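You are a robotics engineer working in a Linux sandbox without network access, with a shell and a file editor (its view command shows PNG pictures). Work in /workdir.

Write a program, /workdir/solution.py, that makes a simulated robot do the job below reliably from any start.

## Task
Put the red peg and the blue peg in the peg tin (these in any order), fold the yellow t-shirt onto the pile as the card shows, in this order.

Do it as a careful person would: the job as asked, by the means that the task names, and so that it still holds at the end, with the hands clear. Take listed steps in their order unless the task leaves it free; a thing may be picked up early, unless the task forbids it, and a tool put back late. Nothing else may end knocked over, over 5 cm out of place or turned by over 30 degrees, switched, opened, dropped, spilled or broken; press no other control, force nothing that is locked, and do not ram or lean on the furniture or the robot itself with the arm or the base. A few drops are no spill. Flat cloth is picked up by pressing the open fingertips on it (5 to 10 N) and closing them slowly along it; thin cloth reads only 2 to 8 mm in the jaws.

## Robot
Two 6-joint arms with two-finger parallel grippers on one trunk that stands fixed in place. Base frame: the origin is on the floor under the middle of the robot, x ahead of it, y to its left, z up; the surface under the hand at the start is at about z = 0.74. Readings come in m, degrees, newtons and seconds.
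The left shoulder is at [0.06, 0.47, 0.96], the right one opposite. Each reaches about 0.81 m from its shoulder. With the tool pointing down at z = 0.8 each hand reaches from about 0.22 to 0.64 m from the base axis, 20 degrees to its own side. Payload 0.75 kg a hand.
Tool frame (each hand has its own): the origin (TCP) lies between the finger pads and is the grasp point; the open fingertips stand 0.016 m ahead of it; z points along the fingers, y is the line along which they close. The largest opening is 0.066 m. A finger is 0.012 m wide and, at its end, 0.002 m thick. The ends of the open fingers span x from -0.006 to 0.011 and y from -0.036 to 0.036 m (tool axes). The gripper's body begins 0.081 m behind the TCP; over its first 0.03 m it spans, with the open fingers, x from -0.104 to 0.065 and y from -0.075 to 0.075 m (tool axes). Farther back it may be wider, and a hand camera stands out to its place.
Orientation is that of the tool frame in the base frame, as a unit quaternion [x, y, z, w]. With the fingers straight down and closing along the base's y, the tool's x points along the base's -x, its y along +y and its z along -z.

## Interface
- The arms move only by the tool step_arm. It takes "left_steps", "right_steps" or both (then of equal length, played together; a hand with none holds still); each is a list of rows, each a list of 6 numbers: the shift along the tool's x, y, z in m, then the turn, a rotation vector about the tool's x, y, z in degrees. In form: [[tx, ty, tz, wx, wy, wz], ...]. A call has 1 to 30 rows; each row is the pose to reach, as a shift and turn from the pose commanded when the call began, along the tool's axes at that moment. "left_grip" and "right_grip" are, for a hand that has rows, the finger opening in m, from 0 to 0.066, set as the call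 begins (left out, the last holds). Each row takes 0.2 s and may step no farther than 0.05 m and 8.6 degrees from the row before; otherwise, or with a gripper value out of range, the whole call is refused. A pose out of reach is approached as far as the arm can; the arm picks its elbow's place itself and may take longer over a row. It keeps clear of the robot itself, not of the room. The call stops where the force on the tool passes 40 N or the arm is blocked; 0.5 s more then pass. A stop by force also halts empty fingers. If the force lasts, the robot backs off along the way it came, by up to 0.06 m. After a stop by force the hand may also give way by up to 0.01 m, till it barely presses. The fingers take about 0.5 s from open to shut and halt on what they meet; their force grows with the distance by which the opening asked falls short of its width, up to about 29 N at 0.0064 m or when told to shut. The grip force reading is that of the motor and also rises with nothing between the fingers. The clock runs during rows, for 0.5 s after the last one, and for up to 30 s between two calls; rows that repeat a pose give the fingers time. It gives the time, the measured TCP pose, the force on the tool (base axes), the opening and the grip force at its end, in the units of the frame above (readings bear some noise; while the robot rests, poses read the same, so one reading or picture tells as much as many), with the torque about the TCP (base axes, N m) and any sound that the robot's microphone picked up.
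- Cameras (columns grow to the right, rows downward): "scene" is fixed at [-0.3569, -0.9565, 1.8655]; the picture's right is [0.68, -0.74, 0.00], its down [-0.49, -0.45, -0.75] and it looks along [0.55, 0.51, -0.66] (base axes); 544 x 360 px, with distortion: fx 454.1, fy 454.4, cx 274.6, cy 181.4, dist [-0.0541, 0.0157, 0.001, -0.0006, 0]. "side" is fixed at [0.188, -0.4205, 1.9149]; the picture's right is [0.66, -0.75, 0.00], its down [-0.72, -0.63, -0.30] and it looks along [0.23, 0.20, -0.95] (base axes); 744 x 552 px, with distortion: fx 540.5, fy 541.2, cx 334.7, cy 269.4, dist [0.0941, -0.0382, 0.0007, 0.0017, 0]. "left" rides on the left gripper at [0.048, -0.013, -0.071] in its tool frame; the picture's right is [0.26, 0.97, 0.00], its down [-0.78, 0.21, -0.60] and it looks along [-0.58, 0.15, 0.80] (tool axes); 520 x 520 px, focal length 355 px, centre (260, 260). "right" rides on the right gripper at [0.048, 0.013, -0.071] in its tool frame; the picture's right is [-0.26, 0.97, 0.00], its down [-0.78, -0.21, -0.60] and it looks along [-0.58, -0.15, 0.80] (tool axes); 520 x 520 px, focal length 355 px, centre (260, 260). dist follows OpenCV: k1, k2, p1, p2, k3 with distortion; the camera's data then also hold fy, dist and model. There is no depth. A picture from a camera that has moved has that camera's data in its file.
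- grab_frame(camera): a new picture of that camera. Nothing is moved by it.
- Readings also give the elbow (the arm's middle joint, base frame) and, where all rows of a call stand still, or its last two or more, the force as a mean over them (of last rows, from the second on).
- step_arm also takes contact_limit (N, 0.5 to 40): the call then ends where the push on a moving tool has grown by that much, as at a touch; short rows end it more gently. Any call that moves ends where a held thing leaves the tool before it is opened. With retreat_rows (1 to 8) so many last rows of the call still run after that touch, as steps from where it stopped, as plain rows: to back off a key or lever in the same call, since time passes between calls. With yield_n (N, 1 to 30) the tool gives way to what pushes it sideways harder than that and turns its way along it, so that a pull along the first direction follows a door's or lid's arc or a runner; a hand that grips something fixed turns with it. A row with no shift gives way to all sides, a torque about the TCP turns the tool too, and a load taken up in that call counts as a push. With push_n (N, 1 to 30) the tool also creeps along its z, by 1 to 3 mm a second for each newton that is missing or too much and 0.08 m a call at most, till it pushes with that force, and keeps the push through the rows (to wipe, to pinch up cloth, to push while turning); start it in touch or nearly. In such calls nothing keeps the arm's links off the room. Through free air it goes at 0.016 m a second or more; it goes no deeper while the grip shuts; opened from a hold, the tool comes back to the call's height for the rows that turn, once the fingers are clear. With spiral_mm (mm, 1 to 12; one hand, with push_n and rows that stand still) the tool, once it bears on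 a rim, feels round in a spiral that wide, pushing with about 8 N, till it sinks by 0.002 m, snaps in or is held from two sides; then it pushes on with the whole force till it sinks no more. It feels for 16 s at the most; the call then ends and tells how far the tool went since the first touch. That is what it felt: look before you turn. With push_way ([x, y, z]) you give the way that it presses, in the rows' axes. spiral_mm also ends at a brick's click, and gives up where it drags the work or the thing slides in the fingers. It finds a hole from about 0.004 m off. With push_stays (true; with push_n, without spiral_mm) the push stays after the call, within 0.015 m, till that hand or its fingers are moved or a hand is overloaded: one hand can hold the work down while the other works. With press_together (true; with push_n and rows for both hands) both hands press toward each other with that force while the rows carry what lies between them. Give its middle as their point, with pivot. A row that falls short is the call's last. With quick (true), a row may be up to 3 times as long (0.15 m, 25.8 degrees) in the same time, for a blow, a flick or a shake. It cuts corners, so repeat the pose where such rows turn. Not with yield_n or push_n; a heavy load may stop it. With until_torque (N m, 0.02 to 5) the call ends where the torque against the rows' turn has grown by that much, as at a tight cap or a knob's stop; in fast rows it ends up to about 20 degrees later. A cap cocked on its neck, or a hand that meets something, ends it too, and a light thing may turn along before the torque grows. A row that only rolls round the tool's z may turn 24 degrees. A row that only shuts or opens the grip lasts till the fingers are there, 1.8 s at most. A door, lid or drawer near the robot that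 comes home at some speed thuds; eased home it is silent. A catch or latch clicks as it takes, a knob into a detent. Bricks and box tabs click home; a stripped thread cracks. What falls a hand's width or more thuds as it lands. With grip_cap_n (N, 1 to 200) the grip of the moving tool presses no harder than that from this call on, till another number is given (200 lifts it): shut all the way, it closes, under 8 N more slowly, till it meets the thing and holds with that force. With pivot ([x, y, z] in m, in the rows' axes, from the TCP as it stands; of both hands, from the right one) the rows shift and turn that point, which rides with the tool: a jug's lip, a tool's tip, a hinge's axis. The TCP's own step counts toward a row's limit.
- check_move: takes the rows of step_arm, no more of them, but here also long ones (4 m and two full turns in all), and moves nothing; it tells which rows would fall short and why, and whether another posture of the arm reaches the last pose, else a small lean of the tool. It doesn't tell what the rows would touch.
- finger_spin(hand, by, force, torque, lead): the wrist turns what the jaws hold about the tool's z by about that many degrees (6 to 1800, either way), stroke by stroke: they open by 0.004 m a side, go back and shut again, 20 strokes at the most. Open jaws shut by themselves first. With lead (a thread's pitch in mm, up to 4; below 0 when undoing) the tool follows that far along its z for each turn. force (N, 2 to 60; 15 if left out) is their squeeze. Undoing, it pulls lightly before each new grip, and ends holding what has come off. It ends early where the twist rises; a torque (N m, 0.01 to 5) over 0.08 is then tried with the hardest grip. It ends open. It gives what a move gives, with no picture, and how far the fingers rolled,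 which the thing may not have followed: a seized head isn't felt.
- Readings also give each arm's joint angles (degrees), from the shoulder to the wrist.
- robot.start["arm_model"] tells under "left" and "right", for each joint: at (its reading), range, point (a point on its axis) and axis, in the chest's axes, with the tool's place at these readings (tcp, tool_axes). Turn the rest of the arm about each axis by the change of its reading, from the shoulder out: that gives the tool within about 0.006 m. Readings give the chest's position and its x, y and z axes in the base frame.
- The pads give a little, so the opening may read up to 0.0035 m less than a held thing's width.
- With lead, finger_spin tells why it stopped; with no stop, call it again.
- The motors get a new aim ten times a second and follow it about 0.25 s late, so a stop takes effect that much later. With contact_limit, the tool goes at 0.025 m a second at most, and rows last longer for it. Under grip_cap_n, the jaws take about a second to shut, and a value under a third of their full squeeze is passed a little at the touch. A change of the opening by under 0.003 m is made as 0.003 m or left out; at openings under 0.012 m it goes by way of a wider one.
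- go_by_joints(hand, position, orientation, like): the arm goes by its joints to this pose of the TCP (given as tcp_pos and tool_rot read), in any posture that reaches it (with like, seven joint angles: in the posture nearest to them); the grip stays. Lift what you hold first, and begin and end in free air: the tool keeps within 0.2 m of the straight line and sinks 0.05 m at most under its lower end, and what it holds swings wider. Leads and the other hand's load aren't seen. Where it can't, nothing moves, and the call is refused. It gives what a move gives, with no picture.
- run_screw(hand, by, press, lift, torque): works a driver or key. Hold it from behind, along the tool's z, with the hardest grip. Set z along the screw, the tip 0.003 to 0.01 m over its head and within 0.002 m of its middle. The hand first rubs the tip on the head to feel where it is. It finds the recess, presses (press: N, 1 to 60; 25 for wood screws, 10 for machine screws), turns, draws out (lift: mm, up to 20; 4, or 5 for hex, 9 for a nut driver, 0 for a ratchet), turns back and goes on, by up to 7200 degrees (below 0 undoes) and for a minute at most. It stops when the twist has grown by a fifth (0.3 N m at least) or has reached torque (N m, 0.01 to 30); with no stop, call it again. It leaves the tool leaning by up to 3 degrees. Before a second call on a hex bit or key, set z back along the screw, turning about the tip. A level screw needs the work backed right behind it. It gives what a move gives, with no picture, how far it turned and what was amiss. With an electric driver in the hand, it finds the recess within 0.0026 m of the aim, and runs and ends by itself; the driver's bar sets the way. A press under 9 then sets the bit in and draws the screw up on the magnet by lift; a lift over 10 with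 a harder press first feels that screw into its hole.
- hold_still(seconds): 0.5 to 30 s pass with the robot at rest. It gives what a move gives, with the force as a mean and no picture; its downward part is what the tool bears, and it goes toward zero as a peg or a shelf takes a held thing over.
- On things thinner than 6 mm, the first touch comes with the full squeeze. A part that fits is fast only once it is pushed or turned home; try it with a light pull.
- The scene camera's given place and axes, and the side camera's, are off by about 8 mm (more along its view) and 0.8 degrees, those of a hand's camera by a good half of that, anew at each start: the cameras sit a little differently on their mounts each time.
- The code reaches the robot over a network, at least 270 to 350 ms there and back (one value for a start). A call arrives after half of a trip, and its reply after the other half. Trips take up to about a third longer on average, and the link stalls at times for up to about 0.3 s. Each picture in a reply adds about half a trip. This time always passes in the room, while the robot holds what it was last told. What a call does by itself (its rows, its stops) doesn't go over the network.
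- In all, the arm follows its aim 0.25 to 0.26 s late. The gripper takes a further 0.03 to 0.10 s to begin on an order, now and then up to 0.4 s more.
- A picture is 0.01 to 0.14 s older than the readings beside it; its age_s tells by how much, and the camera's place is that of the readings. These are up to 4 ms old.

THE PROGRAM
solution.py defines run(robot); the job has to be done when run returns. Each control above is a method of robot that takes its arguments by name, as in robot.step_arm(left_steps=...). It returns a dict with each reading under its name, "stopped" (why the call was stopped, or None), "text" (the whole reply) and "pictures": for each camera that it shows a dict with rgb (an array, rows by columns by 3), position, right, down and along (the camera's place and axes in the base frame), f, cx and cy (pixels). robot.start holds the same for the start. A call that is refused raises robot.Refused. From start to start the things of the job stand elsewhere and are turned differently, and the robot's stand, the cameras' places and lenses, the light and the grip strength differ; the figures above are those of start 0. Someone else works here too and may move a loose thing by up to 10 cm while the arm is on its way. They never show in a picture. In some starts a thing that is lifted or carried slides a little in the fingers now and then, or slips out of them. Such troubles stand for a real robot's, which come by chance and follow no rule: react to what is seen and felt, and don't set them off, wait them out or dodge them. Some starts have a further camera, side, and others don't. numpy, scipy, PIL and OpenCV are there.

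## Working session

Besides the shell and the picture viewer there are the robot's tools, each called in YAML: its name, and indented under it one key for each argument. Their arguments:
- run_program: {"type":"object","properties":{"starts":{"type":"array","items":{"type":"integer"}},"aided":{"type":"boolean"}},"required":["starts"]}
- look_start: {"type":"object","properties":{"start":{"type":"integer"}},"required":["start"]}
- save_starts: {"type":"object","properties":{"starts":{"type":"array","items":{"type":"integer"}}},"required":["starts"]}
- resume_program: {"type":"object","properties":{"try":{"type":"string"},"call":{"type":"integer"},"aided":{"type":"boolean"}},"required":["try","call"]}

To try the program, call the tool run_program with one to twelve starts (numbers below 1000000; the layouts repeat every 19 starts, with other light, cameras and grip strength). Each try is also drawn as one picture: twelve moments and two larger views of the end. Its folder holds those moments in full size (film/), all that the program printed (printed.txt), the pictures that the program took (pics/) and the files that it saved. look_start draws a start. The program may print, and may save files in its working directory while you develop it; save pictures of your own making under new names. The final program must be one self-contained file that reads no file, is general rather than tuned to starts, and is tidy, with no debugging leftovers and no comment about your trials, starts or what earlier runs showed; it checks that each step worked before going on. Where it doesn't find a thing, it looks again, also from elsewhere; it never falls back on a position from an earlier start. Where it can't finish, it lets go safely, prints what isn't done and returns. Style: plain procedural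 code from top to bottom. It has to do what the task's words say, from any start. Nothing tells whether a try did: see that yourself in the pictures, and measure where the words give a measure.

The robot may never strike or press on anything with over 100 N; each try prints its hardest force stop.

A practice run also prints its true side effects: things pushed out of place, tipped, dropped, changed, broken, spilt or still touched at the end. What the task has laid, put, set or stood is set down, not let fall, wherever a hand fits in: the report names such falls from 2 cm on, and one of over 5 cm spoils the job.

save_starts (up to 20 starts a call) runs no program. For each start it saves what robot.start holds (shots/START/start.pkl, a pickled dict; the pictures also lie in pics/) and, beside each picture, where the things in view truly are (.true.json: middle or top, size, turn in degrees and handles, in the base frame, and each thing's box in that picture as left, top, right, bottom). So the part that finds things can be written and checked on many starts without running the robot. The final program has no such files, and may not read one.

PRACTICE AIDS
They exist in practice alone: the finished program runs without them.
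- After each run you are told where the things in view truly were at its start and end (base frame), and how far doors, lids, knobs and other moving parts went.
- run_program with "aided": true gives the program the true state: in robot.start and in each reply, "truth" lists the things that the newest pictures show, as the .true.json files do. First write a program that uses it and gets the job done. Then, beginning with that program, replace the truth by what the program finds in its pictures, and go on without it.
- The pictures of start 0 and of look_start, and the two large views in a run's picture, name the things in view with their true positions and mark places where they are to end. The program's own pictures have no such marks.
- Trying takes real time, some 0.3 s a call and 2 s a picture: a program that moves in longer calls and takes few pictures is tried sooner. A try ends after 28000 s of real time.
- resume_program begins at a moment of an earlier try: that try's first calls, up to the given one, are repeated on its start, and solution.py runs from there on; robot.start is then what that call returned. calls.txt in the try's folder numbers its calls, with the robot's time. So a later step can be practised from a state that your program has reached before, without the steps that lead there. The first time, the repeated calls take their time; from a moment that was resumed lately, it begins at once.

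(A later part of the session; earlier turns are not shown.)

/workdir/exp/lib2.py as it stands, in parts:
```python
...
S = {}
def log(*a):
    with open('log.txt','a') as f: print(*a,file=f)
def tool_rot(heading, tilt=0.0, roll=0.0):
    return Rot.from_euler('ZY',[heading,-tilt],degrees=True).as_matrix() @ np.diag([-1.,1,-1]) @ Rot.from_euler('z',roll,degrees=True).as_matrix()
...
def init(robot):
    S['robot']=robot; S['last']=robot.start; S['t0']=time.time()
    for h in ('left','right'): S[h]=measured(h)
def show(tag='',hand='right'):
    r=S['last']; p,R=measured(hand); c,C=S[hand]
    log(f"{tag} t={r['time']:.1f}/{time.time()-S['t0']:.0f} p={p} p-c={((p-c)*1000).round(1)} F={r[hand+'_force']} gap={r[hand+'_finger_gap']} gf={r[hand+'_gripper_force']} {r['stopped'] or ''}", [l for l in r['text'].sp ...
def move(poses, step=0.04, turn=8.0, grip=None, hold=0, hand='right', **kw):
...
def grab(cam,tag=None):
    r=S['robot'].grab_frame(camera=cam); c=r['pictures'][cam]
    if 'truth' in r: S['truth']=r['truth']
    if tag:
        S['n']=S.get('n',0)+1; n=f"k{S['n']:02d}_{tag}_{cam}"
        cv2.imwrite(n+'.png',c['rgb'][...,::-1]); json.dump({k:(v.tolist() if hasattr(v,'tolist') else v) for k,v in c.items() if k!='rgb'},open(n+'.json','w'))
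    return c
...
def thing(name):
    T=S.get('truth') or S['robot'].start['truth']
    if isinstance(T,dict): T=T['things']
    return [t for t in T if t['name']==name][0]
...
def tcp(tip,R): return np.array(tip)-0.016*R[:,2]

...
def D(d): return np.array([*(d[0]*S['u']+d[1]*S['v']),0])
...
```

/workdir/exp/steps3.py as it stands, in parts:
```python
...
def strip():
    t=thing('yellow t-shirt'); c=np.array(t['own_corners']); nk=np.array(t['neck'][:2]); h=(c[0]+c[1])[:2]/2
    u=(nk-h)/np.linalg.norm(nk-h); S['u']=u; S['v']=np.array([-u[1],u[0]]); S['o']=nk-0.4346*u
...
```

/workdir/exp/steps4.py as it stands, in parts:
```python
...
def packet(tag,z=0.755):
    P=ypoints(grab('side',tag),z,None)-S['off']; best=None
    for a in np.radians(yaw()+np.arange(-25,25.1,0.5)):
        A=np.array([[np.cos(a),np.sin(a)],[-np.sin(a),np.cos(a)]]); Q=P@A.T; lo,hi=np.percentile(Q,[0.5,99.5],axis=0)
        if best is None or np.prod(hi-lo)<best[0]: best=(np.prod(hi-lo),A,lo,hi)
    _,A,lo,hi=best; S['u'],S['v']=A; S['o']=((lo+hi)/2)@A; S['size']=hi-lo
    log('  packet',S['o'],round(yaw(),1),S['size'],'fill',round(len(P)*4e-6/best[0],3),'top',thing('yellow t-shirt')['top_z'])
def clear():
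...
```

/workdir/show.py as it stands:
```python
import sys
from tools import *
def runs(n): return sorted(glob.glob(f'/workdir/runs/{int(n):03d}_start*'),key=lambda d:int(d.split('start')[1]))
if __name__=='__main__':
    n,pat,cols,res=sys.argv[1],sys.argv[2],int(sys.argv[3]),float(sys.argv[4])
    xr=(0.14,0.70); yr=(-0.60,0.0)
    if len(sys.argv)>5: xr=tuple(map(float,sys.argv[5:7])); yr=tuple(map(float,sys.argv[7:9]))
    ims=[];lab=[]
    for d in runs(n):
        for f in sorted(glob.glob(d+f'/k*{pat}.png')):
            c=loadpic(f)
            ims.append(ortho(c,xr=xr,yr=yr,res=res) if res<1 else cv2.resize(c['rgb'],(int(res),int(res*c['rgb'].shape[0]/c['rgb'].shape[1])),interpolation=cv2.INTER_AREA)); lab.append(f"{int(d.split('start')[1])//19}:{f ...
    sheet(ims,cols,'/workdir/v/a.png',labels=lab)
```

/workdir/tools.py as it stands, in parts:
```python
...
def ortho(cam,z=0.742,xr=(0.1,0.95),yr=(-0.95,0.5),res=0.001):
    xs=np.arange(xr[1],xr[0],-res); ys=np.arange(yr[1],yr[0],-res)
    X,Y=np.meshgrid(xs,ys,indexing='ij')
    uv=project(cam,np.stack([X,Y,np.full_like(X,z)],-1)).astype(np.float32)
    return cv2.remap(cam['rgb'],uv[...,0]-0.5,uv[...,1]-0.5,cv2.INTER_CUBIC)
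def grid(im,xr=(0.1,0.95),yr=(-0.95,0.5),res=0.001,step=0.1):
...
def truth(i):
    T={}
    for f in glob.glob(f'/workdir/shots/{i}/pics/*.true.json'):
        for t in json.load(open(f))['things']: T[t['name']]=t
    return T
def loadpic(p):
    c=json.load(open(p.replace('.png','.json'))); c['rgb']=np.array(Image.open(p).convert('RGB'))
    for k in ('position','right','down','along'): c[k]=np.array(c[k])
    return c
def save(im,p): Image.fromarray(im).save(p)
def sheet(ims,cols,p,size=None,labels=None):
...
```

```bash
cd /workdir; cat > show2.py <<'E'
import sys
from tools import *
from show import runs
def off(d):
    for l in open(d+'/log.txt'):
        if 'side offset' in l: return np.array([float(t) for t in l.split('[')[1].split(']')[0].split()])
    return np.zeros(2)
def view(d,tag,c,z,half=(0.155,0.135),res=0.001,box=None):
    f=glob.glob(d+f'/k*_{tag}_side.png')
    if not f: return np.zeros((int(2*half[0]/res),int(2*half[1]/res),3),np.uint8)
    o=off(d)+c; im=ortho(loadpic(f[0]),z=z,xr=(o[0]-half[0],o[0]+half[0]),yr=(o[1]-half[1],o[1]+half[1]),res=res).copy()
    if box is not None:
        a=np.radians(box); u=np.array([np.cos(a),np.sin(a)]); v=np.array([-u[1],u[0]])
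        P=np.array([s*0.1145*u+t*0.0945*v for s,t in ((1,1),(1,-1),(-1,-1),(-1,1))])
        cv2.polylines(im,[np.int32(np.stack([(half[1]-P[:,1])/res,(half[0]-P[:,0])/res],-1))],True,(255,0,255),1)
    return im
if __name__=='__main__':
    R=runs(sys.argv[1]); ims=[];lab=[]
    for part in (R[:6],R[6:]):
        for tag in sys.argv[2].split(','):
            for d in part:
                c,z,b={'h':((0.6,-0.235),0.76,None),'s':((0.385,-0.25),0.76,None)}.get(tag,((0.379,-0.637),0.795,-3))
                ims.append(view(d,tag,c,z,box=b)); lab.append(f"{int(d.split('start')[1])//19}{tag}")
            for _ in range(6-len(part) if part else 0): ims.append(ims[-1]*0); lab.append('')
    sheet(ims,6,'/workdir/v/a.png',labels=lab)
E
python show2.py 11 s,z; for d in $(python -c "from show import runs;print(*runs(11))"); do grep -E "packet|marks" $d/log.txt | tail -n 4 | sed 's/marks.*\]\]//; s/packet//' | tr -s ' ' | tr '\n' '|' | cut -c1-260; echo; done; grep STOP runs/011_*/log.txt | cut -c1-260
```

```text
 [ 0.4888 -0.2287] 2.5 [0.411 0.1671] fill 1.001 top 0.774| [ 0.6115 -0.2249] -0.0 [0.216 0.17 ] fill 0.929 top 0.803| [ 0.3917 -0.2496] -5.0 [0.2219 0.1722] fill 0.935 top 0.798| 0.819|

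 [ 0.479 -0.2284] 0.2 [0.404 0.172] fill 0.948 top 0.771| [ 0.5968 -0.2273] 0.2 [0.2005 0.1779] fill 0.962 top 0.794| [ 0.3843 -0.2471] -3.3 [0.2043 0.1774] fill 0.959 top 0.793| 0.823|

 [ 0.4883 -0.2351] -2.1 [0.4113 0.1778] fill 1.005 top 0.779| [ 0.6 -0.2371] -2.1 [0.2006 0.1747] fill 0.995 top 0.795| [ 0.3858 -0.2467] -3.6 [0.203 0.1734] fill 0.997 top 0.792| 0.833|

 [ 0.4807 -0.2273] -1.7 [0.4056 0.1685] fill 0.961 top 0.772| [ 0.5914 -0.2319] -0.2 [0.2001 0.172 ] fill 0.952 top 0.791| [ 0.382 -0.2491] -5.7 [0.2003 0.1742] fill 0.975 top 0.785| 0.824|

 [ 0.4928 -0.23 ] 1.0 [0.409 0.1736] fill 0.999 top 0.767| [ 0.6045 -0.2286] -2.0 [0.1995 0.172 ] fill 0.999 top 0.788| [ 0.382 -0.2479] -4.0 [0.2024 0.1721] fill 0.997 top 0.788| 0.821|

 [ 0.4773 -0.2271] 0.9 [0.3991 0.1679] fill 0.954 top 0.77| [ 0.5879 -0.2256] 1.4 [0.1947 0.1717] fill 0.954 top 0.797| [ 0.381 -0.2497] -5.1 [0.1956 0.1735] fill 0.988 top 0.788| 0.827|

 [ 0.4932 -0.2287] 0.9 [0.414 0.177] fill 1.009 top 0.772| [ 0.6058 -0.2285] 1.4 [0.2012 0.1828] fill 0.975 top 0.793| [ 0.3842 -0.2496] -0.1 [0.2061 0.182 ] fill 0.963 top 0.791| 0.821|

 [ 0.4791 -0.2314] -4.3 [0.4083 0.162 ] fill 0.948 top 0.767| [ 0.5861 -0.2388] -4.3 [0.194 0.1755] fill 0.861 top 0.791| [ 0.3833 -0.2504] -4.3 [0.1991 0.178 ] fill 0.869 top 0.786| 0.82|

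 [ 0.4881 -0.2315] 0.2 [0.4095 0.1701] fill 0.987 top 0.774| [ 0.5974 -0.2316] -0.8 [0.1925 0.1671] fill 0.872 top 0.792| [ 0.389 -0.2475] -3.8 [0.1963 0.1683] fill 0.866 top 0.791| 0.831|

 [ 0.4681 -0.2344] -2.8 [0.3906 0.1685] fill 0.942 top 0.776| [ 0.5774 -0.2392] -3.3 [0.1799 0.1736] fill 0.924 top 0.806| [ 0.3899 -0.2479] -4.8 [0.1841 0.1752] fill 0.915 top 0.806| 0.82|

 [ 0.4875 -0.2289] -0.1 [0.412 0.1621] fill 0.991 top 0.775| [ 0.6018 -0.2322] -1.6 [0.205 0.1925] fill 0.952 top 0.786| [ 0.3826 -0.2514] -0.6 [0.2054 0.1922] fill 0.976 top 0.783| 0.816|

 [ 0.4812 -0.2291] -1.0 [0.4031 0.1695] fill 0.95 top 0.77| [ 0.595 -0.2344] 0.0 [0.21 0.1723] fill 0.95 top 0.79| [ 0.3837 -0.2472] -6.5 [0.211 0.1775] fill 0.948 top 0.79| 0.823|
```

View /workdir/v/a.png

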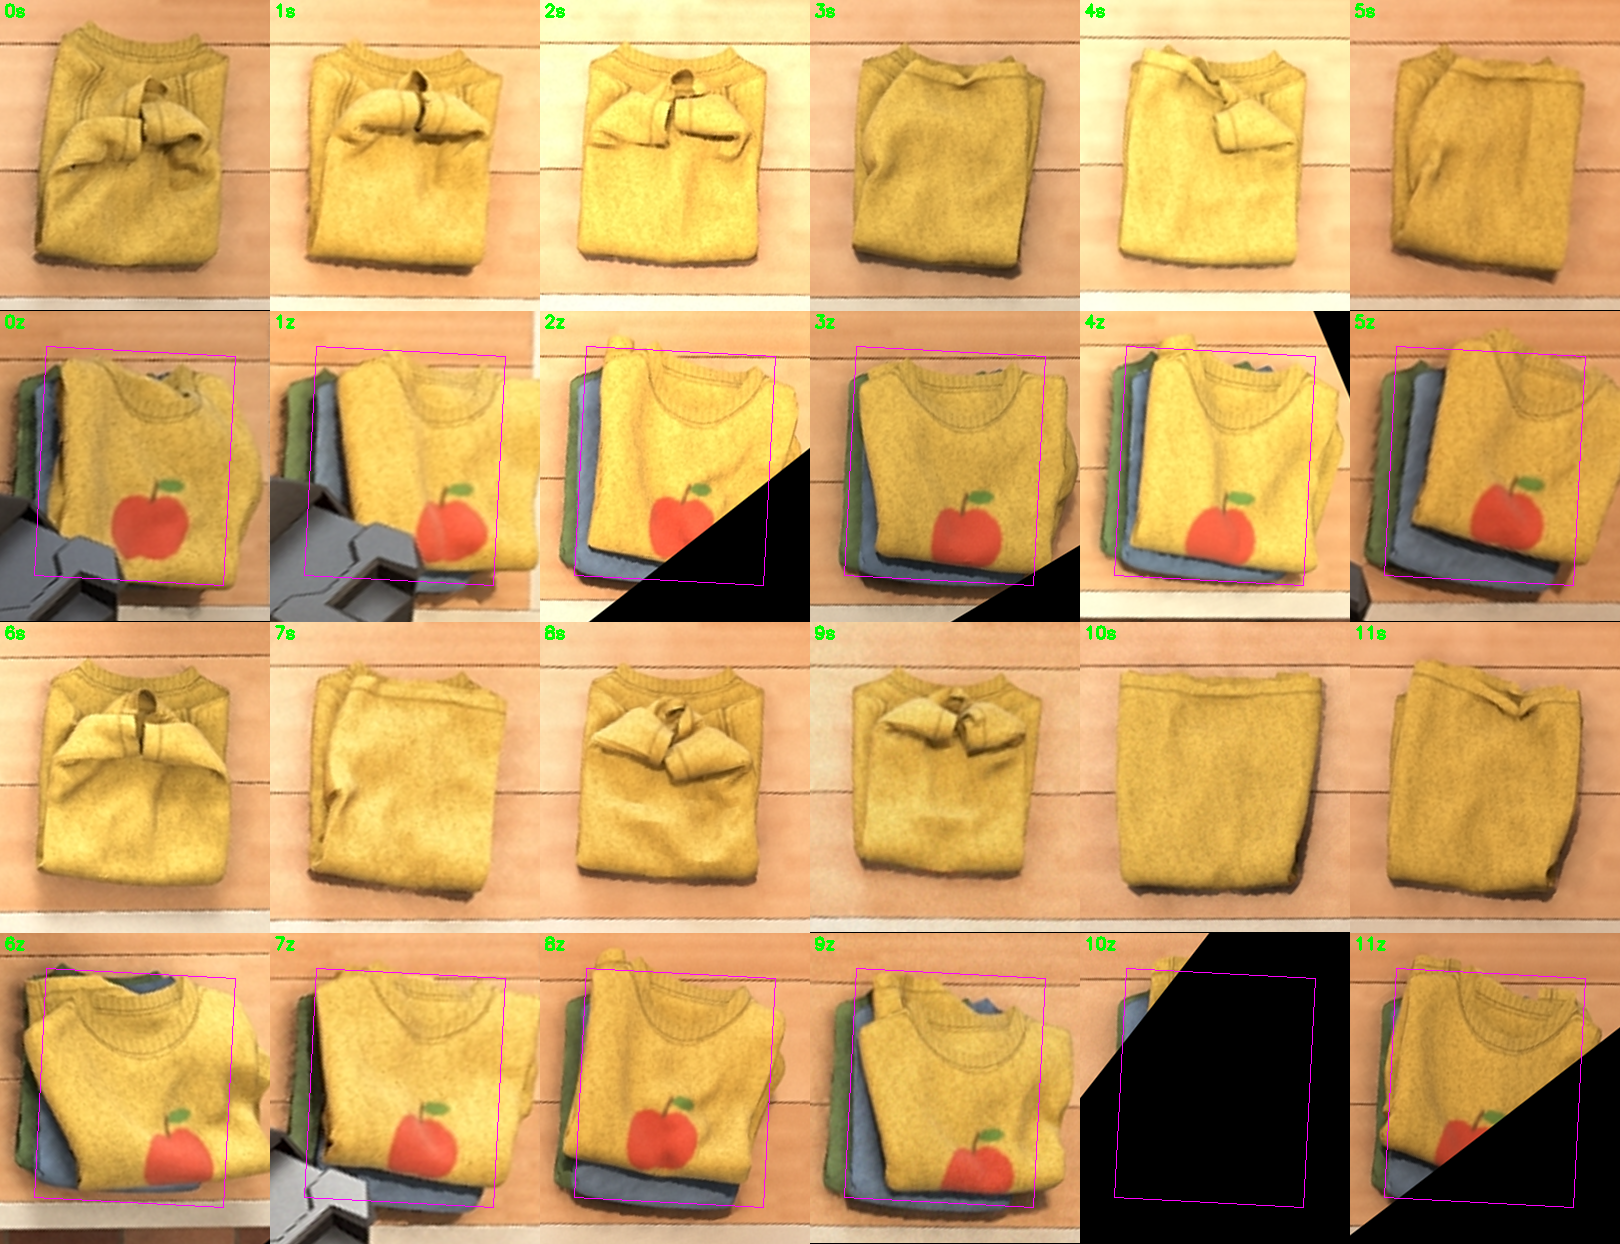

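```bash
cd /workdir
ls runs/003_start0 runs/003_start0/pics | head -60 | tr '\n' ' '; cat runs/003_start0/pics/$(ls runs/003_start0/pics | grep right.json | sed -n 2p); echo; sed -n 1,200p runs/003_start0/solution.py | grep -n -A28 "def run"
```

```text
runs/003_start0: calls.txt film film.png pics printed.txt solution.py  runs/003_start0/pics: 000_left.json 000_left.png 000_right.json 000_right.png 000_scene.json 000_scene.png 000_side.json 000_side.png 002_right.json 002_right.png 004_right.json 004_right.png 007_right.json 007_right.png 009_right.json 009_right.png 011_right.json 011_right.png 014_right.json 014_right.png 016_right.json 016_right.png 019_right.json 019_right.png 021_right.json 021_right.png 023_right.json 023_right.png 026_right.json 026_right.png 029_right.json 029_right.png 032_right.json 032_right.png 034_right.json 034_right.png {"position": [0.2599, -0.2933, 1.1714], "right": [-0.0904, 0.9957, -0.0195], "down": [0.8434, 0.0869, 0.5302], "along": [0.5296, 0.0315, -0.8477], "f": 354.9, "cx": 260.0, "cy": 260.0, "age_s": 0.037}
51:def run(robot):
52-    init(robot); h='right'; t0=time.time(); print(t0)
53-    o,u,v=hem(robot)
54-    for (x,y,z,hd,tl) in [(0.1,0.0,1.10,20,-5),(0.1,0.0,1.0,20,-15),(0.1,0.0,0.9,20,-15),(0.1,0.0,1.0,20,-15),(0.1,-0.2,1.08,0,-5),(0.15,-0.35,1.05,-30,-5),(0.2,-0.2,1.0,0,0),(0.2,0.0,1.0,0,0),(0.1,0.15,1.0,40,0),(0.22,0.15,0.95,0,10),(0.22,0.15,0.95,90,0),(0.15,0.0,1.05,90,0),(0.15,0.0,1.05,-60,0),(0.1,0.0,1.10,20,-5)]:
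55-        p=np.array([o[0]+x,o[1]+y,z]); R=tool_rot(hd,tl)
56-        if not reach(h,p,R): print('skip',p,joints(h,p,R)); continue
57-        r=move(h,[(p,R)],step=0.04,turn=8); show(h,'look'); print(r['right_joint angles'],joints(h,*measured(h)))
58-        grab('right')
59-    print(time.time())
```

```bash
cd /workdir; cat > exp/pnp.py <<'E'
import sys; sys.path.insert(0,'/workdir')
from tools import *
from scipy.optimize import least_squares
from scipy.spatial.transform import Rotation as Rot
np.set_printoptions(precision=1,suppress=True,linewidth=150)
half=np.array([(0,0.1662),(0.265,0.167),(0.255,0.205),(0.3465,0.2523),(0.415,0.14),(0.435,0.075),(0.45,0.06),(0.4346,0.0)])
POLY=np.vstack([half,half[-2::-1]*[1,-1]])
def dist(Q):
    A=POLY;B=np.roll(POLY,-1,0); d=B-A; t=np.clip(((Q[:,None]-A)*d).sum(-1)/(d*d).sum(-1),0,1); r=Q[:,None]-A-t[...,None]*d; D=np.linalg.norm(r,axis=-1); k=D.argmin(1)
    i=np.arange(len(Q)); return D[i,k]*np.sign(np.cross(d[k],r[i,k]))
def edge(c):
    F=cv2.GaussianBlur(c['rgb'],(0,0),1).astype(float)+1; r,g,b=F[...,0],F[...,1],F[...,2]
    m=(((g-b)/r>0.41)&(g/r<1.1)&(r>70)).astype(np.uint8); m=cv2.morphologyEx(m,cv2.MORPH_OPEN,np.ones((5,5))); m=cv2.morphologyEx(m,cv2.MORPH_CLOSE,np.ones((5,5)))
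    dark=cv2.dilate((F.max(-1)<75).astype(np.uint8),np.ones((11,11)))
    P=np.vstack([k[:,0] for k in cv2.findContours(m,cv2.RETR_EXTERNAL,cv2.CHAIN_APPROX_NONE)[0] if cv2.contourArea(k)>1500])
    ok=(dark[P[:,1],P[:,0]]==0)&(P.min(1)>3)&(P.max(1)<516); return P[ok][::3]+0.5
ALL=[]
for st in (0,19,38,2):
    T=truth(st%19)['yellow t-shirt']; k=np.array(T['own_corners']); o=(k[0]+k[1])[:2]/2; v=(k[1]-k[0])[:2]; v/=np.linalg.norm(v); A=np.array([[v[1],-v[0]],v])
    print('start',st)
    for f in sorted(glob.glob(f'/workdir/runs/003_start{st}/pics/*right.png')):
        c=loadpic(f)
        try: P=edge(c)
        except Exception: continue
        if len(P)<120: continue
        C=np.array([c['right'],c['down'],c['along']]).T
        Ct=np.array([[-0.26,0.97,0],[-0.78,-0.21,-0.6],[-0.58,-0.15,0.8]]).T; U,_,Vt=np.linalg.svd(Ct); R=C@(U@Vt).T; tc=c['position']-R@[0.048,0.013,-0.071]
        rays=np.c_[(P-260)/c['f'],np.ones(len(P))]@C.T
        def g(x):
            E=Rot.from_rotvec(R@np.radians(x[:3])).as_matrix(); p=tc+E@(c['position']-tc)+x[3:]/1000; d=rays@E.T
            return ((p+d*((0.743-p[2])/d[:,2])[:,None])[:,:2]-o)@A.T
        x=np.zeros(6)
        for s in (15,5,2): x=least_squares(lambda x:np.r_[dist(g(x))*1000,x[:3]/3,x[3:]/4],x,loss='cauchy',f_scale=s).x
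        Q=g(x); sh=(g(np.zeros(6))-Q).mean(0)@A*1000
        if st in(0,19): print(f[-13:-10],(tc*100).round(),'rot',x[:3],'t',x[3:],'rms',np.median(abs(dist(Q))).round(4),'shift',sh,len(P))
        else: print('   rot',x[:3],'t',x[3:],'shift',sh)
        ALL.append(Q)
Q=np.vstack(ALL); im=np.zeros((520,620,3),np.uint8)
for p in Q: 
    a,b=int(490-p[0]*1000),int(310-p[1]*1000)
    if 0<=a<520 and 0<=b<620: im[a,b]=np.minimum(im[a,b].astype(int)+90,255)
for p in POLY: cv2.circle(im,(int(310-p[1]*1000),int(490-p[0]*1000)),2,(255,0,0))
save(im,'/workdir/v/a.png')
E
python exp/pnp.py 2>&1 | grep -v Deprec
```

```text
  i=np.arange(len(Q)); return D[i,k]*np.sign(np.cross(d[k],r[i,k]))
start 0
000 [ 36. -21. 106.] rot [-0.2  2.5  1.6] t [ 2.5 -1.5  9.3] rms 0.0011 shift [27.8  2.6] 303
002 [ 30. -29. 110.] rot [-0.6  1.6  1. ] t [-5.1  0.6  9.8] rms 0.0006 shift [19.9  3. ] 255
004 [ 30. -29. 100.] rot [-0.7  1.2  1.2] t [-7.1  0.3 10.3] rms 0.0003 shift [12.  2.] 296
007 [ 30. -29.  90.] rot [-1.3 21.8 16.6] t [142.3  60.7  13.4] rms 0.0012 shift [-17.9  32.1] 258
009 [ 30. -29.  99.] rot [-0.6  1.3  1.2] t [-6.7  1.  10.4] rms 0.0003 shift [11.3  2. ] 297
011 [ 30. -49. 108.] rot [-0.   0.2  0. ] t [ 208.1   -0.1 -409. ] rms 0.0 shift [176.5  31.9] 221
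016 [ 40. -49. 100.] rot [-13.2  90.3   4.1] t [  58.6  -12.5 -306.1] rms 0.0 shift [331.6  44.1] 291
019 [ 40. -29. 100.] rot [-2.1  1.5  0.9] t [-3.6 -9.   6.5] rms 0.0009 shift [21.3 -1.7] 265
021 [ 30. -14. 100.] rot [ 3.3 -2.2  2.3] t [ -9.    5.1 -36.3] rms 0.0005 shift [ 5.6 11.1] 159
023 [ 42. -14.  95.] rot [ 2.  -4.3  4.2] t [-17.    4.9 -19.4] rms 0.0009 shift [ 6.3 12.2] 170
026 [ 42. -14.  95.] rot [6.1 0.8 4. ] t [-20.1   7.4 -27.7] rms 0.0004 shift [-3.5  5.2] 187
029 [ 35. -29. 105.] rot [-2.8  0.1  1.2] t [ 6. -1. 13.] rms 0.0006 shift [ 8.2 -2.1] 180
032 [ 35. -29. 105.] rot [2.4 4.6 2. ] t [16.7 -8.4 17.1] rms 0.0005 shift [15.9 -3. ] 147
034 [ 30. -29. 109.] rot [-0.9  1.7  1. ] t [-2.6 -0.3  9.7] rms 0.0006 shift [20.7  3.2] 263
start 19
000 [ 35. -23. 105.] rot [-33.6  29.7 -15.3] t [ 245.9 -169.1 -107.4] rms 0.0101 shift [ 37.9 -54. ] 304
002 [ 30. -29. 110.] rot [0.2 1.9 0.9] t [-1.5  6.7 21.5] rms 0.0011 shift [7.7 3.4] 252
004 [ 30. -29. 100.] rot [2.6 0.7 1.4] t [-12.3  18.9  21.3] rms 0.0012 shift [-0.2 -1.5] 392
007 [ 30. -29.  90.] rot [ 3.4 23.8 19.2] t [214.2  87.4   6.2] rms 0.0025 shift [-107.4   10.4] 326
009 [ 30. -29.  99.] rot [4.3 0.4 1.7] t [-16.3  28.4  21.3] rms 0.0033 shift [-3.5 -3.4] 464
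011 [ 30. -49. 107.] rot [-0.2 85.9  0.1] t [  94.3   -0.1 -376.9] rms 0.0 shift [193.6  35. ] 235
016 [ 40. -49. 100.] rot [-9.7 91.4  4.5] t [  45.6  -15.  -307.1] rms 0.0 shift [334.1  37.1] 298
019 [ 40. -29. 100.] rot [ 5.9 21.8 12.7] t [128.4  77.4  77.2] rms 0.0034 shift [ 50.6 -11.7] 276
021 [ 30. -14. 100.] rot [0. 0. 0.] t [ 0.  0. -0.] rms 0.0085 shift [0. 0.] 285
024 [ 42. -14.  95.] rot [18.  10.4 -3.4] t [49.1 67.7 10.5] rms 0.0055 shift [-23.1  30.1] 282
026 [ 42. -14.  95.] rot [7.7 1.9 4.5] t [-27.4  11.7 -17. ] rms 0.0008 shift [-5.8  1.6] 234
029 [ 35. -29. 105.] rot [-5.2  5.4 -0.6] t [36.  27.  48.6] rms 0.0011 shift [-4.3 -7.3] 202
032 [ 35. -29. 105.] rot [2.2 1.6 0.9] t [ 1.2  0.9 16.1] rms 0.0007 shift [17.1  4.6] 147
034 [ 30. -29. 109.] rot [-0.   1.9  0.8] t [-1.5  5.  22. ] rms 0.0013 shift [8.5 2.8] 261
start 38
   rot [-0.9  1.4  1.4] t [-4.8 -6.9  7.6] shift [11.   6.7]
   rot [-0.4  0.9  0.7] t [-10.9  -0.3   9. ] shift [17.7  2.7]
   rot [-0.9  1.1  0.9] t [-6.6 -1.8  8.9] shift [11.2  2.1]
   rot [22.5 37.6 47.2] t [ 281.4   74.9 -160.5] shift [-41.5  26.4]
   rot [-1.   1.   0.9] t [-6.  -2.6  8.9] shift [10.3  2.5]
   rot [-0.   0.2  0. ] t [ 208.6   -0.1 -408.7] shift [171.3  33.6]
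   rot [-0.3 98.8  0.1] t [ 105.3   -0.3 -295.8] shift [277.6  13.4]
   rot [-2.2  1.3  0.5] t [ -2.7 -10.6   4.9] shift [20.7 -2.5]
   rot [ 3.8 -2.9  1.9] t [ -7.8   4.7 -44. ] shift [ 4.1 11. ]
   rot [ 1.7 -4.1  3.9] t [-15.5   2.  -19.4] shift [ 6.  13.3]
   rot [6.9 0.7 3.8] t [-20.2   8.2 -33.2] shift [-5.3  5.4]
   rot [-3.   0.4  0.6] t [ 8.8  0.9 12.1] shift [ 8.4 -2.1]
   rot [1.8 3.7 1.4] t [ 9.9 -8.2 13.3] shift [15.4 -1.6]
   rot [-0.6  1.   0.7] t [-10.2  -1.2   8.7] shift [18.3  2.4]
start 2
   rot [-3.1  0.5  1.2] t [-0.3 -6.6  9.5] shift [ 0.1 -5.8]
   rot [ 7.5 31.  17.4] t [246.5 125.  -71.3] shift [20.5 10.6]
   rot [-2.4 -0.6  0.3] t [-4.7 -2.   6.2] shift [ 2.9 -9.7]
   rot [22.8 34.1 44.4] t [ 274.8  112.7 -156.6] shift [-58.2 -29.2]
   rot [-2.6 -0.7  0.3] t [-4.9 -2.8  6.2] shift [ 1.9 -9.1]
   rot [-0.   0.2  0. ] t [ 208.3   -0.1 -407.8] shift [156.9  47.1]
   rot [-10.4  90.5   2.6] t [  47.7  -12.5 -306.6] shift [206.4  90.9]
   rot [-0.2 -0.1 -0.2] t [   0.  -168.7 -328.7] shift [377.9  95.3]
   rot [ 4.5 -6.5  1.2] t [-17.9  13.1 -53.9] shift [ 2.3 -7.8]
   rot [0.1 0.  0.1] t [ 249.1    0.1 -269.9] shift [ 329.4 -214.9]
   rot [8.  0.7 2.9] t [-27.   16.1 -29.9] shift [-2.2 -5.1]
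   rot [-1.1 -0.6  0.3] t [-2.1  5.6  9.6] shift [  6.8 -13.1]
   rot [1.  2.3 0.5] t [11.7 -0.4  7.5] shift [ 2.  -6.2]
   rot [ 7.5 30.7 17. ] t [244.2 126.  -67.1] shift [27.9 11.2]
```

View /workdir/v/a.png

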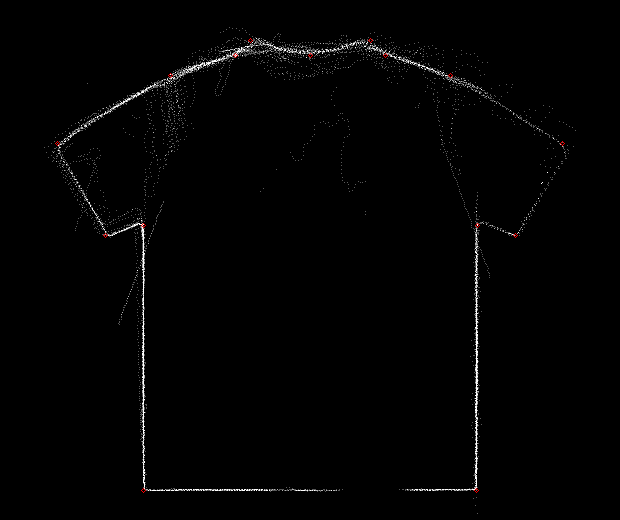

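```bash
cd /workdir
python - <<'E'
from tools import *
fs=['runs/003_start19/pics/002_right.png','runs/003_start2/pics/002_right.png','runs/003_start0/pics/014_right.png','runs/003_start19/pics/021_right.png','shots/1/pics/000_left.png','shots/4/pics/000_left.png','shots/9/pics/000_left.png','shots/15/pics/000_left.png']
ims=[]
for f in fs:
    im=loadpic(f)['rgb'].copy()
    for k in range(100,520,100): im[k,::4]=(0,255,255); im[::4,k]=(0,255,255)
    ims.append(im)
sheet(ims,4,'v/a.png',size=440)
E
```

```text
(no output)
```

View /workdir/v/a.png

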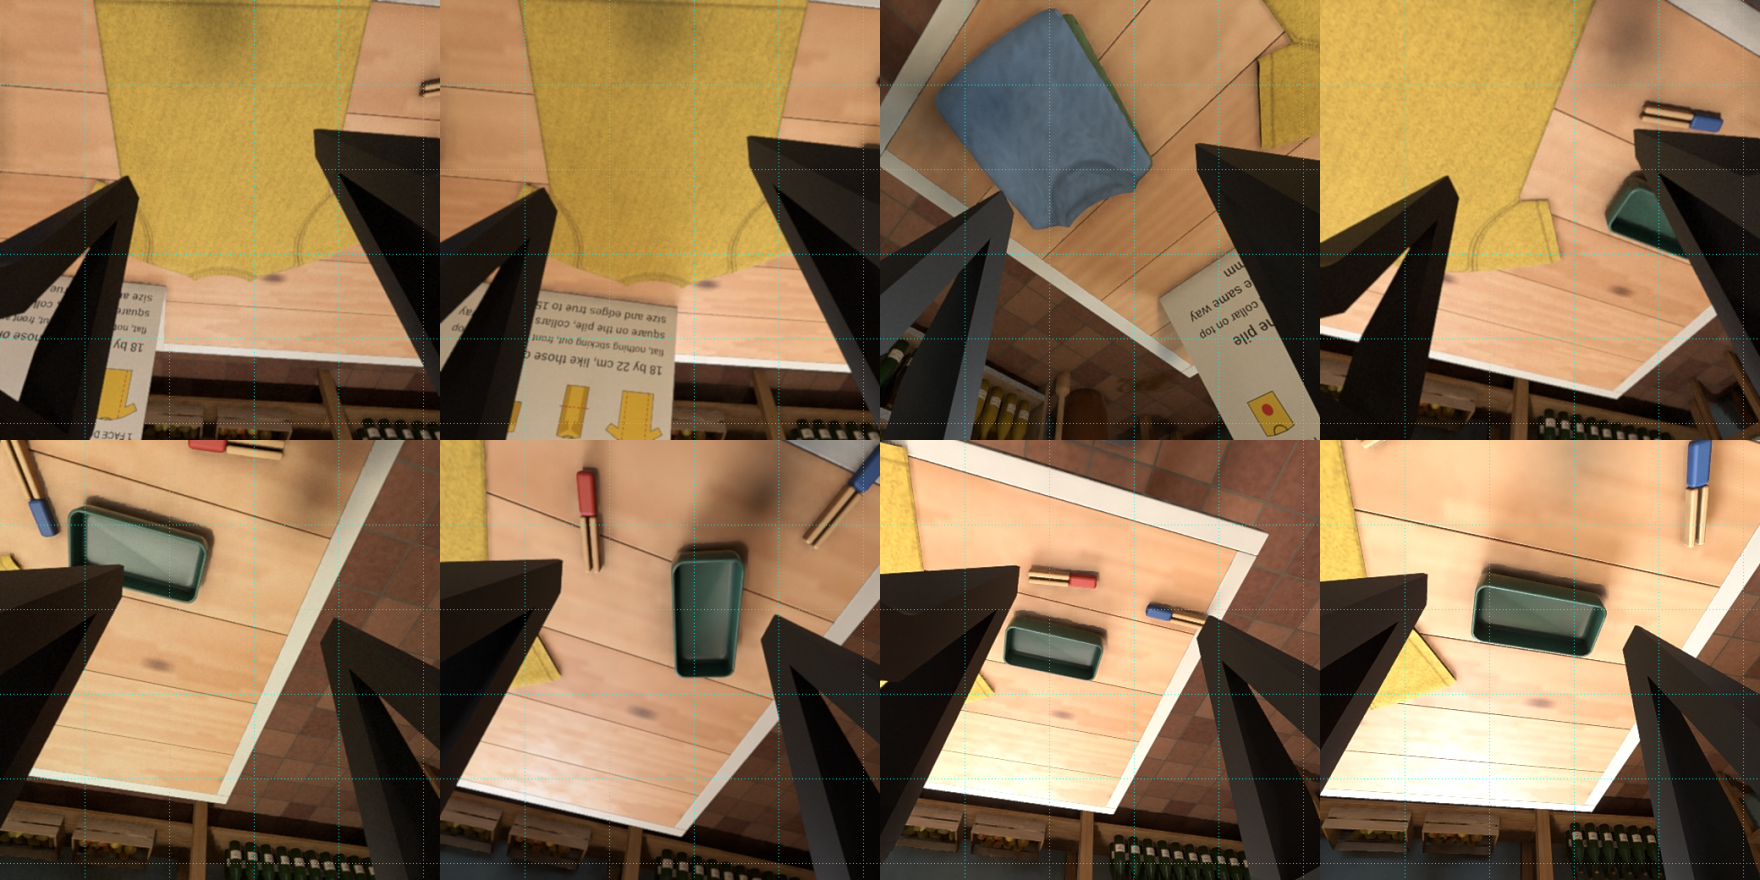

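```bash
cd /workdir; python - <<'E'
from tools import *
ims=[]
for i in range(19):
    T=truth(i); k=np.array(T['yellow t-shirt']['own_corners']); o=(k[0]+k[1])[:2]/2
    s=f"{i:2d} hem {o.round(2)}"
    for n in ('red peg','blue peg','peg tin'):
        c=np.array(T[n]['centre'][:2]); d=c-[0.06,0.47]; s+=f" | {c.round(2)} {T[n]['yaw']:5.0f} r={np.hypot(*d):.2f}"
    if 'folded blue t-shirt' in T: t=T['folded blue t-shirt']; s+=f" | pile {(np.array(t['centre'][:2])-o).round(2)} {t['yaw']+90:.0f}"
    print(s,[n for n in T if 'card' in n])
    if i in (0,5,18,1):
        c=loadpic(f'shots/{i}/pics/000_side.png'); xr=(o[0]-0.1,o[0]+0.65); yr=(o[1]-0.6,o[1]+0.3); ims.append(grid(ortho(c,xr=xr,yr=yr,res=0.002),xr,yr,0.002))
sheet(ims,4,'v/a.png')
E
```

```text
 0 hem [ 0.2  -0.29] | [0.32 0.2 ]  -159 r=0.38 | [0.28 0.01]   105 r=0.51 | [0.4  0.07]   -90 r=0.52 []
 1 hem [ 0.25 -0.14] | [0.32 0.29]   -81 r=0.32 | [0.41 0.11]    21 r=0.50 | [0.44 0.22]   -90 r=0.46 []
 2 hem [ 0.25 -0.24] | [0.29 0.07]   -33 r=0.46 | [0.45 0.28]     5 r=0.44 | [0.44 0.12]   -90 r=0.52 []
 3 hem [ 0.3  -0.29] | [ 0.32 -0.  ]   -79 r=0.54 | [0.38 0.03]  -129 r=0.55 | [0.5  0.07]   -90 r=0.59 []
 4 hem [ 0.25 -0.24] | [0.37 0.03]  -163 r=0.54 | [0.27 0.25]   170 r=0.30 | [0.42 0.18]  -157 r=0.46 []
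 5 hem [ 0.2  -0.34] | [0.28 0.15]  -151 r=0.39 | [ 0.26 -0.08]    26 r=0.58 | [0.4  0.02]   -90 r=0.56 []
 6 hem [ 0.3  -0.29] | [0.37 0.12]   -80 r=0.47 | [0.32 0.18]   -79 r=0.39 | [0.46 0.08]    83 r=0.56 []
 7 hem [ 0.25 -0.24] | [0.35 0.23]   -32 r=0.38 | [0.3  0.07]  -154 r=0.46 | [0.44 0.12]   -90 r=0.52 []
 8 hem [ 0.25 -0.24] | [0.46 0.16]    82 r=0.51 | [0.3  0.01]    -4 r=0.52 | [0.35 0.24]    -9 r=0.37 []
 9 hem [ 0.3  -0.34] | [0.39 0.01]    99 r=0.56 | [0.4  0.18]   -90 r=0.45 | [0.5  0.02]   -90 r=0.63 []
10 hem [ 0.25 -0.19] | [0.36 0.33]  -107 r=0.33 | [0.35 0.13]   -96 r=0.45 | [0.44 0.17]   -90 r=0.49 []
11 hem [ 0.25 -0.29] | [0.3  0.03]    65 r=0.50 | [0.34 0.16]   141 r=0.42 | [0.44 0.07]   -90 r=0.56 []
12 hem [ 0.25 -0.34] | [0.43 0.01]    67 r=0.59 | [ 0.29 -0.12]   157 r=0.63 | [0.33 0.11]  -177 r=0.44 | pile [ 0.12 -0.34] 3 ['folding card']
13 hem [ 0.25 -0.29] | [0.31 0.08]   177 r=0.47 | [ 0.37 -0.08]    -5 r=0.63 | [0.44 0.07]   -90 r=0.56 []
14 hem [ 0.25 -0.24] | [0.38 0.23]    10 r=0.40 | [0.34 0.  ]   -35 r=0.55 | [0.44 0.12]   -90 r=0.52 []
15 hem [ 0.25 -0.19] | [0.29 0.03]   126 r=0.49 | [0.3  0.29]  -153 r=0.30 | [0.44 0.17]   -90 r=0.49 []
16 hem [ 0.25 -0.24] | [0.38 0.03]    54 r=0.54 | [0.29 0.12]    57 r=0.42 | [0.35 0.24]  -176 r=0.36 []
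17 hem [ 0.3  -0.24] | [0.33 0.06]   -82 r=0.49 | [0.39 0.13]   123 r=0.48 | [0.5  0.12]   -90 r=0.56 []
18 hem [ 0.35 -0.29] | [0.46 0.21]   180 r=0.48 | [0.44 0.08]    42 r=0.54 | [0.55 0.07]   -90 r=0.63 []
```

View /workdir/v/a.png

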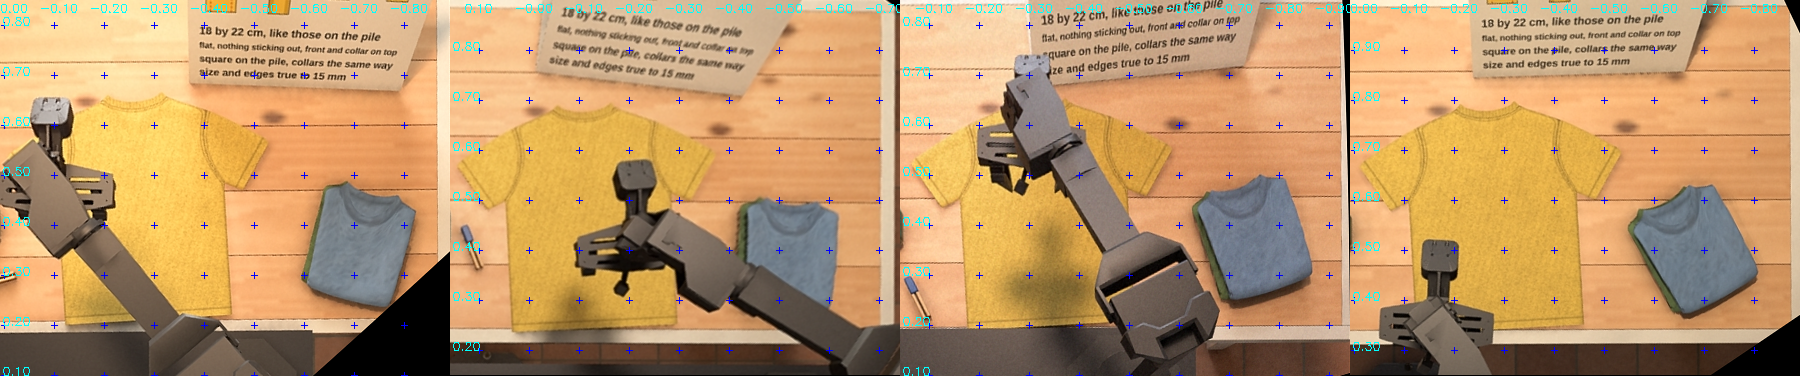

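```bash
cd /workdir
cat exp/lib2.py exp/steps3.py exp/steps4.py exp/steps6.py > solution.py; cat >> solution.py <<'E'
def pileslide(a,b,h0,h1,z,roll=0):
    R=tool_rot(h0,0,roll); R1=tool_rot(h1,0,roll)
    move([(tcp([*a,0.89],R),R),(tcp([*a,0.84],R),R)],grip=0.066)
    move([(tcp([*a,z],R),R)],step=0.012); show('press')
    move([(tcp([*b,z],R1),R1)],step=0.01,turn=4,hold=1); show('slid')
    move([(tcp([*b,0.88],R1),R1)])
def top(tag):
    move([((0.30,-0.63,1.08),tool_rot(0,-12))],step=0.049); grab('right',tag); log(thing('yellow t-shirt'),[t for t in (S['truth'] if isinstance(S['truth'],list) else S['truth']['things']) if 'folded' in t['name']])
def run(robot):
    init(robot); S['right']=(np.array([0.47,-0.08,0.93]),tool_rot(0)); move([],grip=0.066)
    top('t0'); pileslide((0.39,-0.655),(0.378,-0.632),0,0,0.791); top('t1')
    pileslide((0.38,-0.637),(0.38,-0.637),-10,15,0.791,roll=-90); top('t2')
    pileslide((0.38,-0.637),(0.38,-0.637),15,-10,0.796); top('t3')
E
```

```text
(no output)
```

resume_program:
  try: "011_start135"
  call: 43
  aided: true

```text
start 135: the program ran to its end; ended at 138 s after 21 calls; force stops 0; side effects: none; picture: runs/012_start135/film.png
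truly, at the start (base frame, m): red peg middle [0.291, 0.068, 0.748], turned -33.0 degrees; wash tin top [0.445, 0.12, 0.744], turned -90.0 degrees; blue peg middle [0.454, 0.281, 0.748], turned 5.0 degrees; yellow t-shirt middle [0.481, -0.23, 0.742], its own corners (two of the hem, then the upper outer ends) [[0.259, -0.408, 0.742], [0.241, -0.076, 0.742], [0.583, 0.028, 0.743], [0.609, -0.476, 0.743]], the middle of its top edge [0.684, -0.219, 0.742], 100% lying open; peg tin middle [0.445, 0.12, 0.757], turned -90.0 degrees
truly, at the end (base frame, m): red peg middle [0.291, 0.068, 0.748], turned -33.0 degrees; wash tin top [0.445, 0.12, 0.744], turned -90.0 degrees; blue peg middle [0.454, 0.281, 0.748], turned 5.0 degrees; yellow t-shirt middle [0.385, -0.647, 0.794], its own corners (two of the hem, then the upper outer ends) [[0.502, -0.622, 0.792], [0.438, -0.671, 0.787], [0.439, -0.609, 0.794], [0.418, -0.678, 0.793]], the middle of its top edge [0.482, -0.651, 0.791], 27% lying open; peg tin middle [0.445, 0.12, 0.757], turned -90.0 degrees; folded blue t-shirt middle [0.378, -0.655, 0.771], turned -97.0 degrees; folded green t-shirt middle [0.389, -0.644, 0.75], turned -97.0 degrees
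```

```bash
cd /workdir; cut -c1-900 runs/012_start135/log.txt | sed "s/'corners.*'top_z'/top_z/; s/'own_corners.*'neck/neck/; s/'box[^}]*//g; s/'size[^y]*//g"; python - <<'E'
from tools import *
fs=sorted(glob.glob('runs/012_start135/k*right.png')); sheet([loadpic(f)['rgb'][::-1,::-1] for f in fs],4,'v/a.png',size=440)
E
```

```text
{'name': 'yellow t-shirt', 'centre': [0.39, -0.654, 0.795], top_z: 0.82, neck': [0.491, -0.664, 0.79]} [{'name': 'folded blue t-shirt', 'centre': [0.378, -0.655, 0.771], yaw': -97.0, 'tilt': 0, 'foot_top_z': [0.761, 0.782]}, {'name': 'folded green t-shirt', 'centre': [0.389, -0.644, 0.75], yaw': -97.0, 'tilt': 0, 'foot_top_z': [0.738, 0.762]}]
press t=109.1/11 p=[ 0.3912 -0.6529  0.8079] p-c=[1.2 2.1 0.9] F=[1.3, -1.2, 5.4] gap=0.0661 gf=0.1  
slid t=110.8/24 p=[ 0.3801 -0.6359  0.8056] p-c=[ 2.1 -3.9 -1.4] F=[9.0, -6.8, 2.4] gap=0.0661 gf=0.6  
{'name': 'yellow t-shirt', 'centre': [0.386, -0.647, 0.795], top_z: 0.831, neck': [0.483, -0.657, 0.793]} [{'name': 'folded blue t-shirt', 'centre': [0.378, -0.655, 0.771], yaw': -97.0, 'tilt': 0, 'foot_top_z': [0.761, 0.782]}, {'name': 'folded green t-shirt', 'centre': [0.389, -0.644, 0.75], yaw': -97.0, 'tilt': 0, 'foot_top_z': [0.738, 0.762]}]
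press t=119.9/46 p=[ 0.3819 -0.6335  0.8091] p-c=[1.9 3.5 2.1] F=[1.7, -1.3, 4.7] gap=0.0661 gf=0.1  
slid t=122.3/69 p=[ 0.3818 -0.6329  0.8076] p-c=[1.8 4.1 0.6] F=[-1.9, 0.4, 5.0] gap=0.0657 gf=0.0  
{'name': 'yellow t-shirt', 'centre': [0.385, -0.647, 0.794], top_z: 0.828, neck': [0.482, -0.651, 0.791]} [{'name': 'folded blue t-shirt', 'centre': [0.378, -0.655, 0.771], yaw': -97.0, 'tilt': 0, 'foot_top_z': [0.761, 0.782]}, {'name': 'folded green t-shirt', 'centre': [0.389, -0.644, 0.75], yaw': -97.0, 'tilt': 0, 'foot_top_z': [0.738, 0.762]}]
press t=131.8/98 p=[ 0.3801 -0.6345  0.8133] p-c=[0.1 2.5 1.3] F=[1.6, 0.0, 3.6] gap=0.0661 gf=0.2  
slid t=134.3/116 p=[ 0.3805 -0.6333  0.8106] p-c=[ 0.5  3.7 -1.4] F=[-1.7, 0.5, 3.2] gap=0.0661 gf=0.1  
{'name': 'yellow t-shirt', 'centre': [0.385, -0.647, 0.794], top_z: 0.83, neck': [0.482, -0.651, 0.791]} [{'name': 'folded blue t-shirt', 'centre': [0.378, -0.655, 0.771], yaw': -97.0, 'tilt': 0, 'foot_top_z': [0.761, 0.782]}, {'name': 'folded green t-shirt', 'centre': [0.389, -0.644, 0.75], yaw': -97.0, 'tilt': 0, 'foot_top_z': [0.738, 0.762]}]
```

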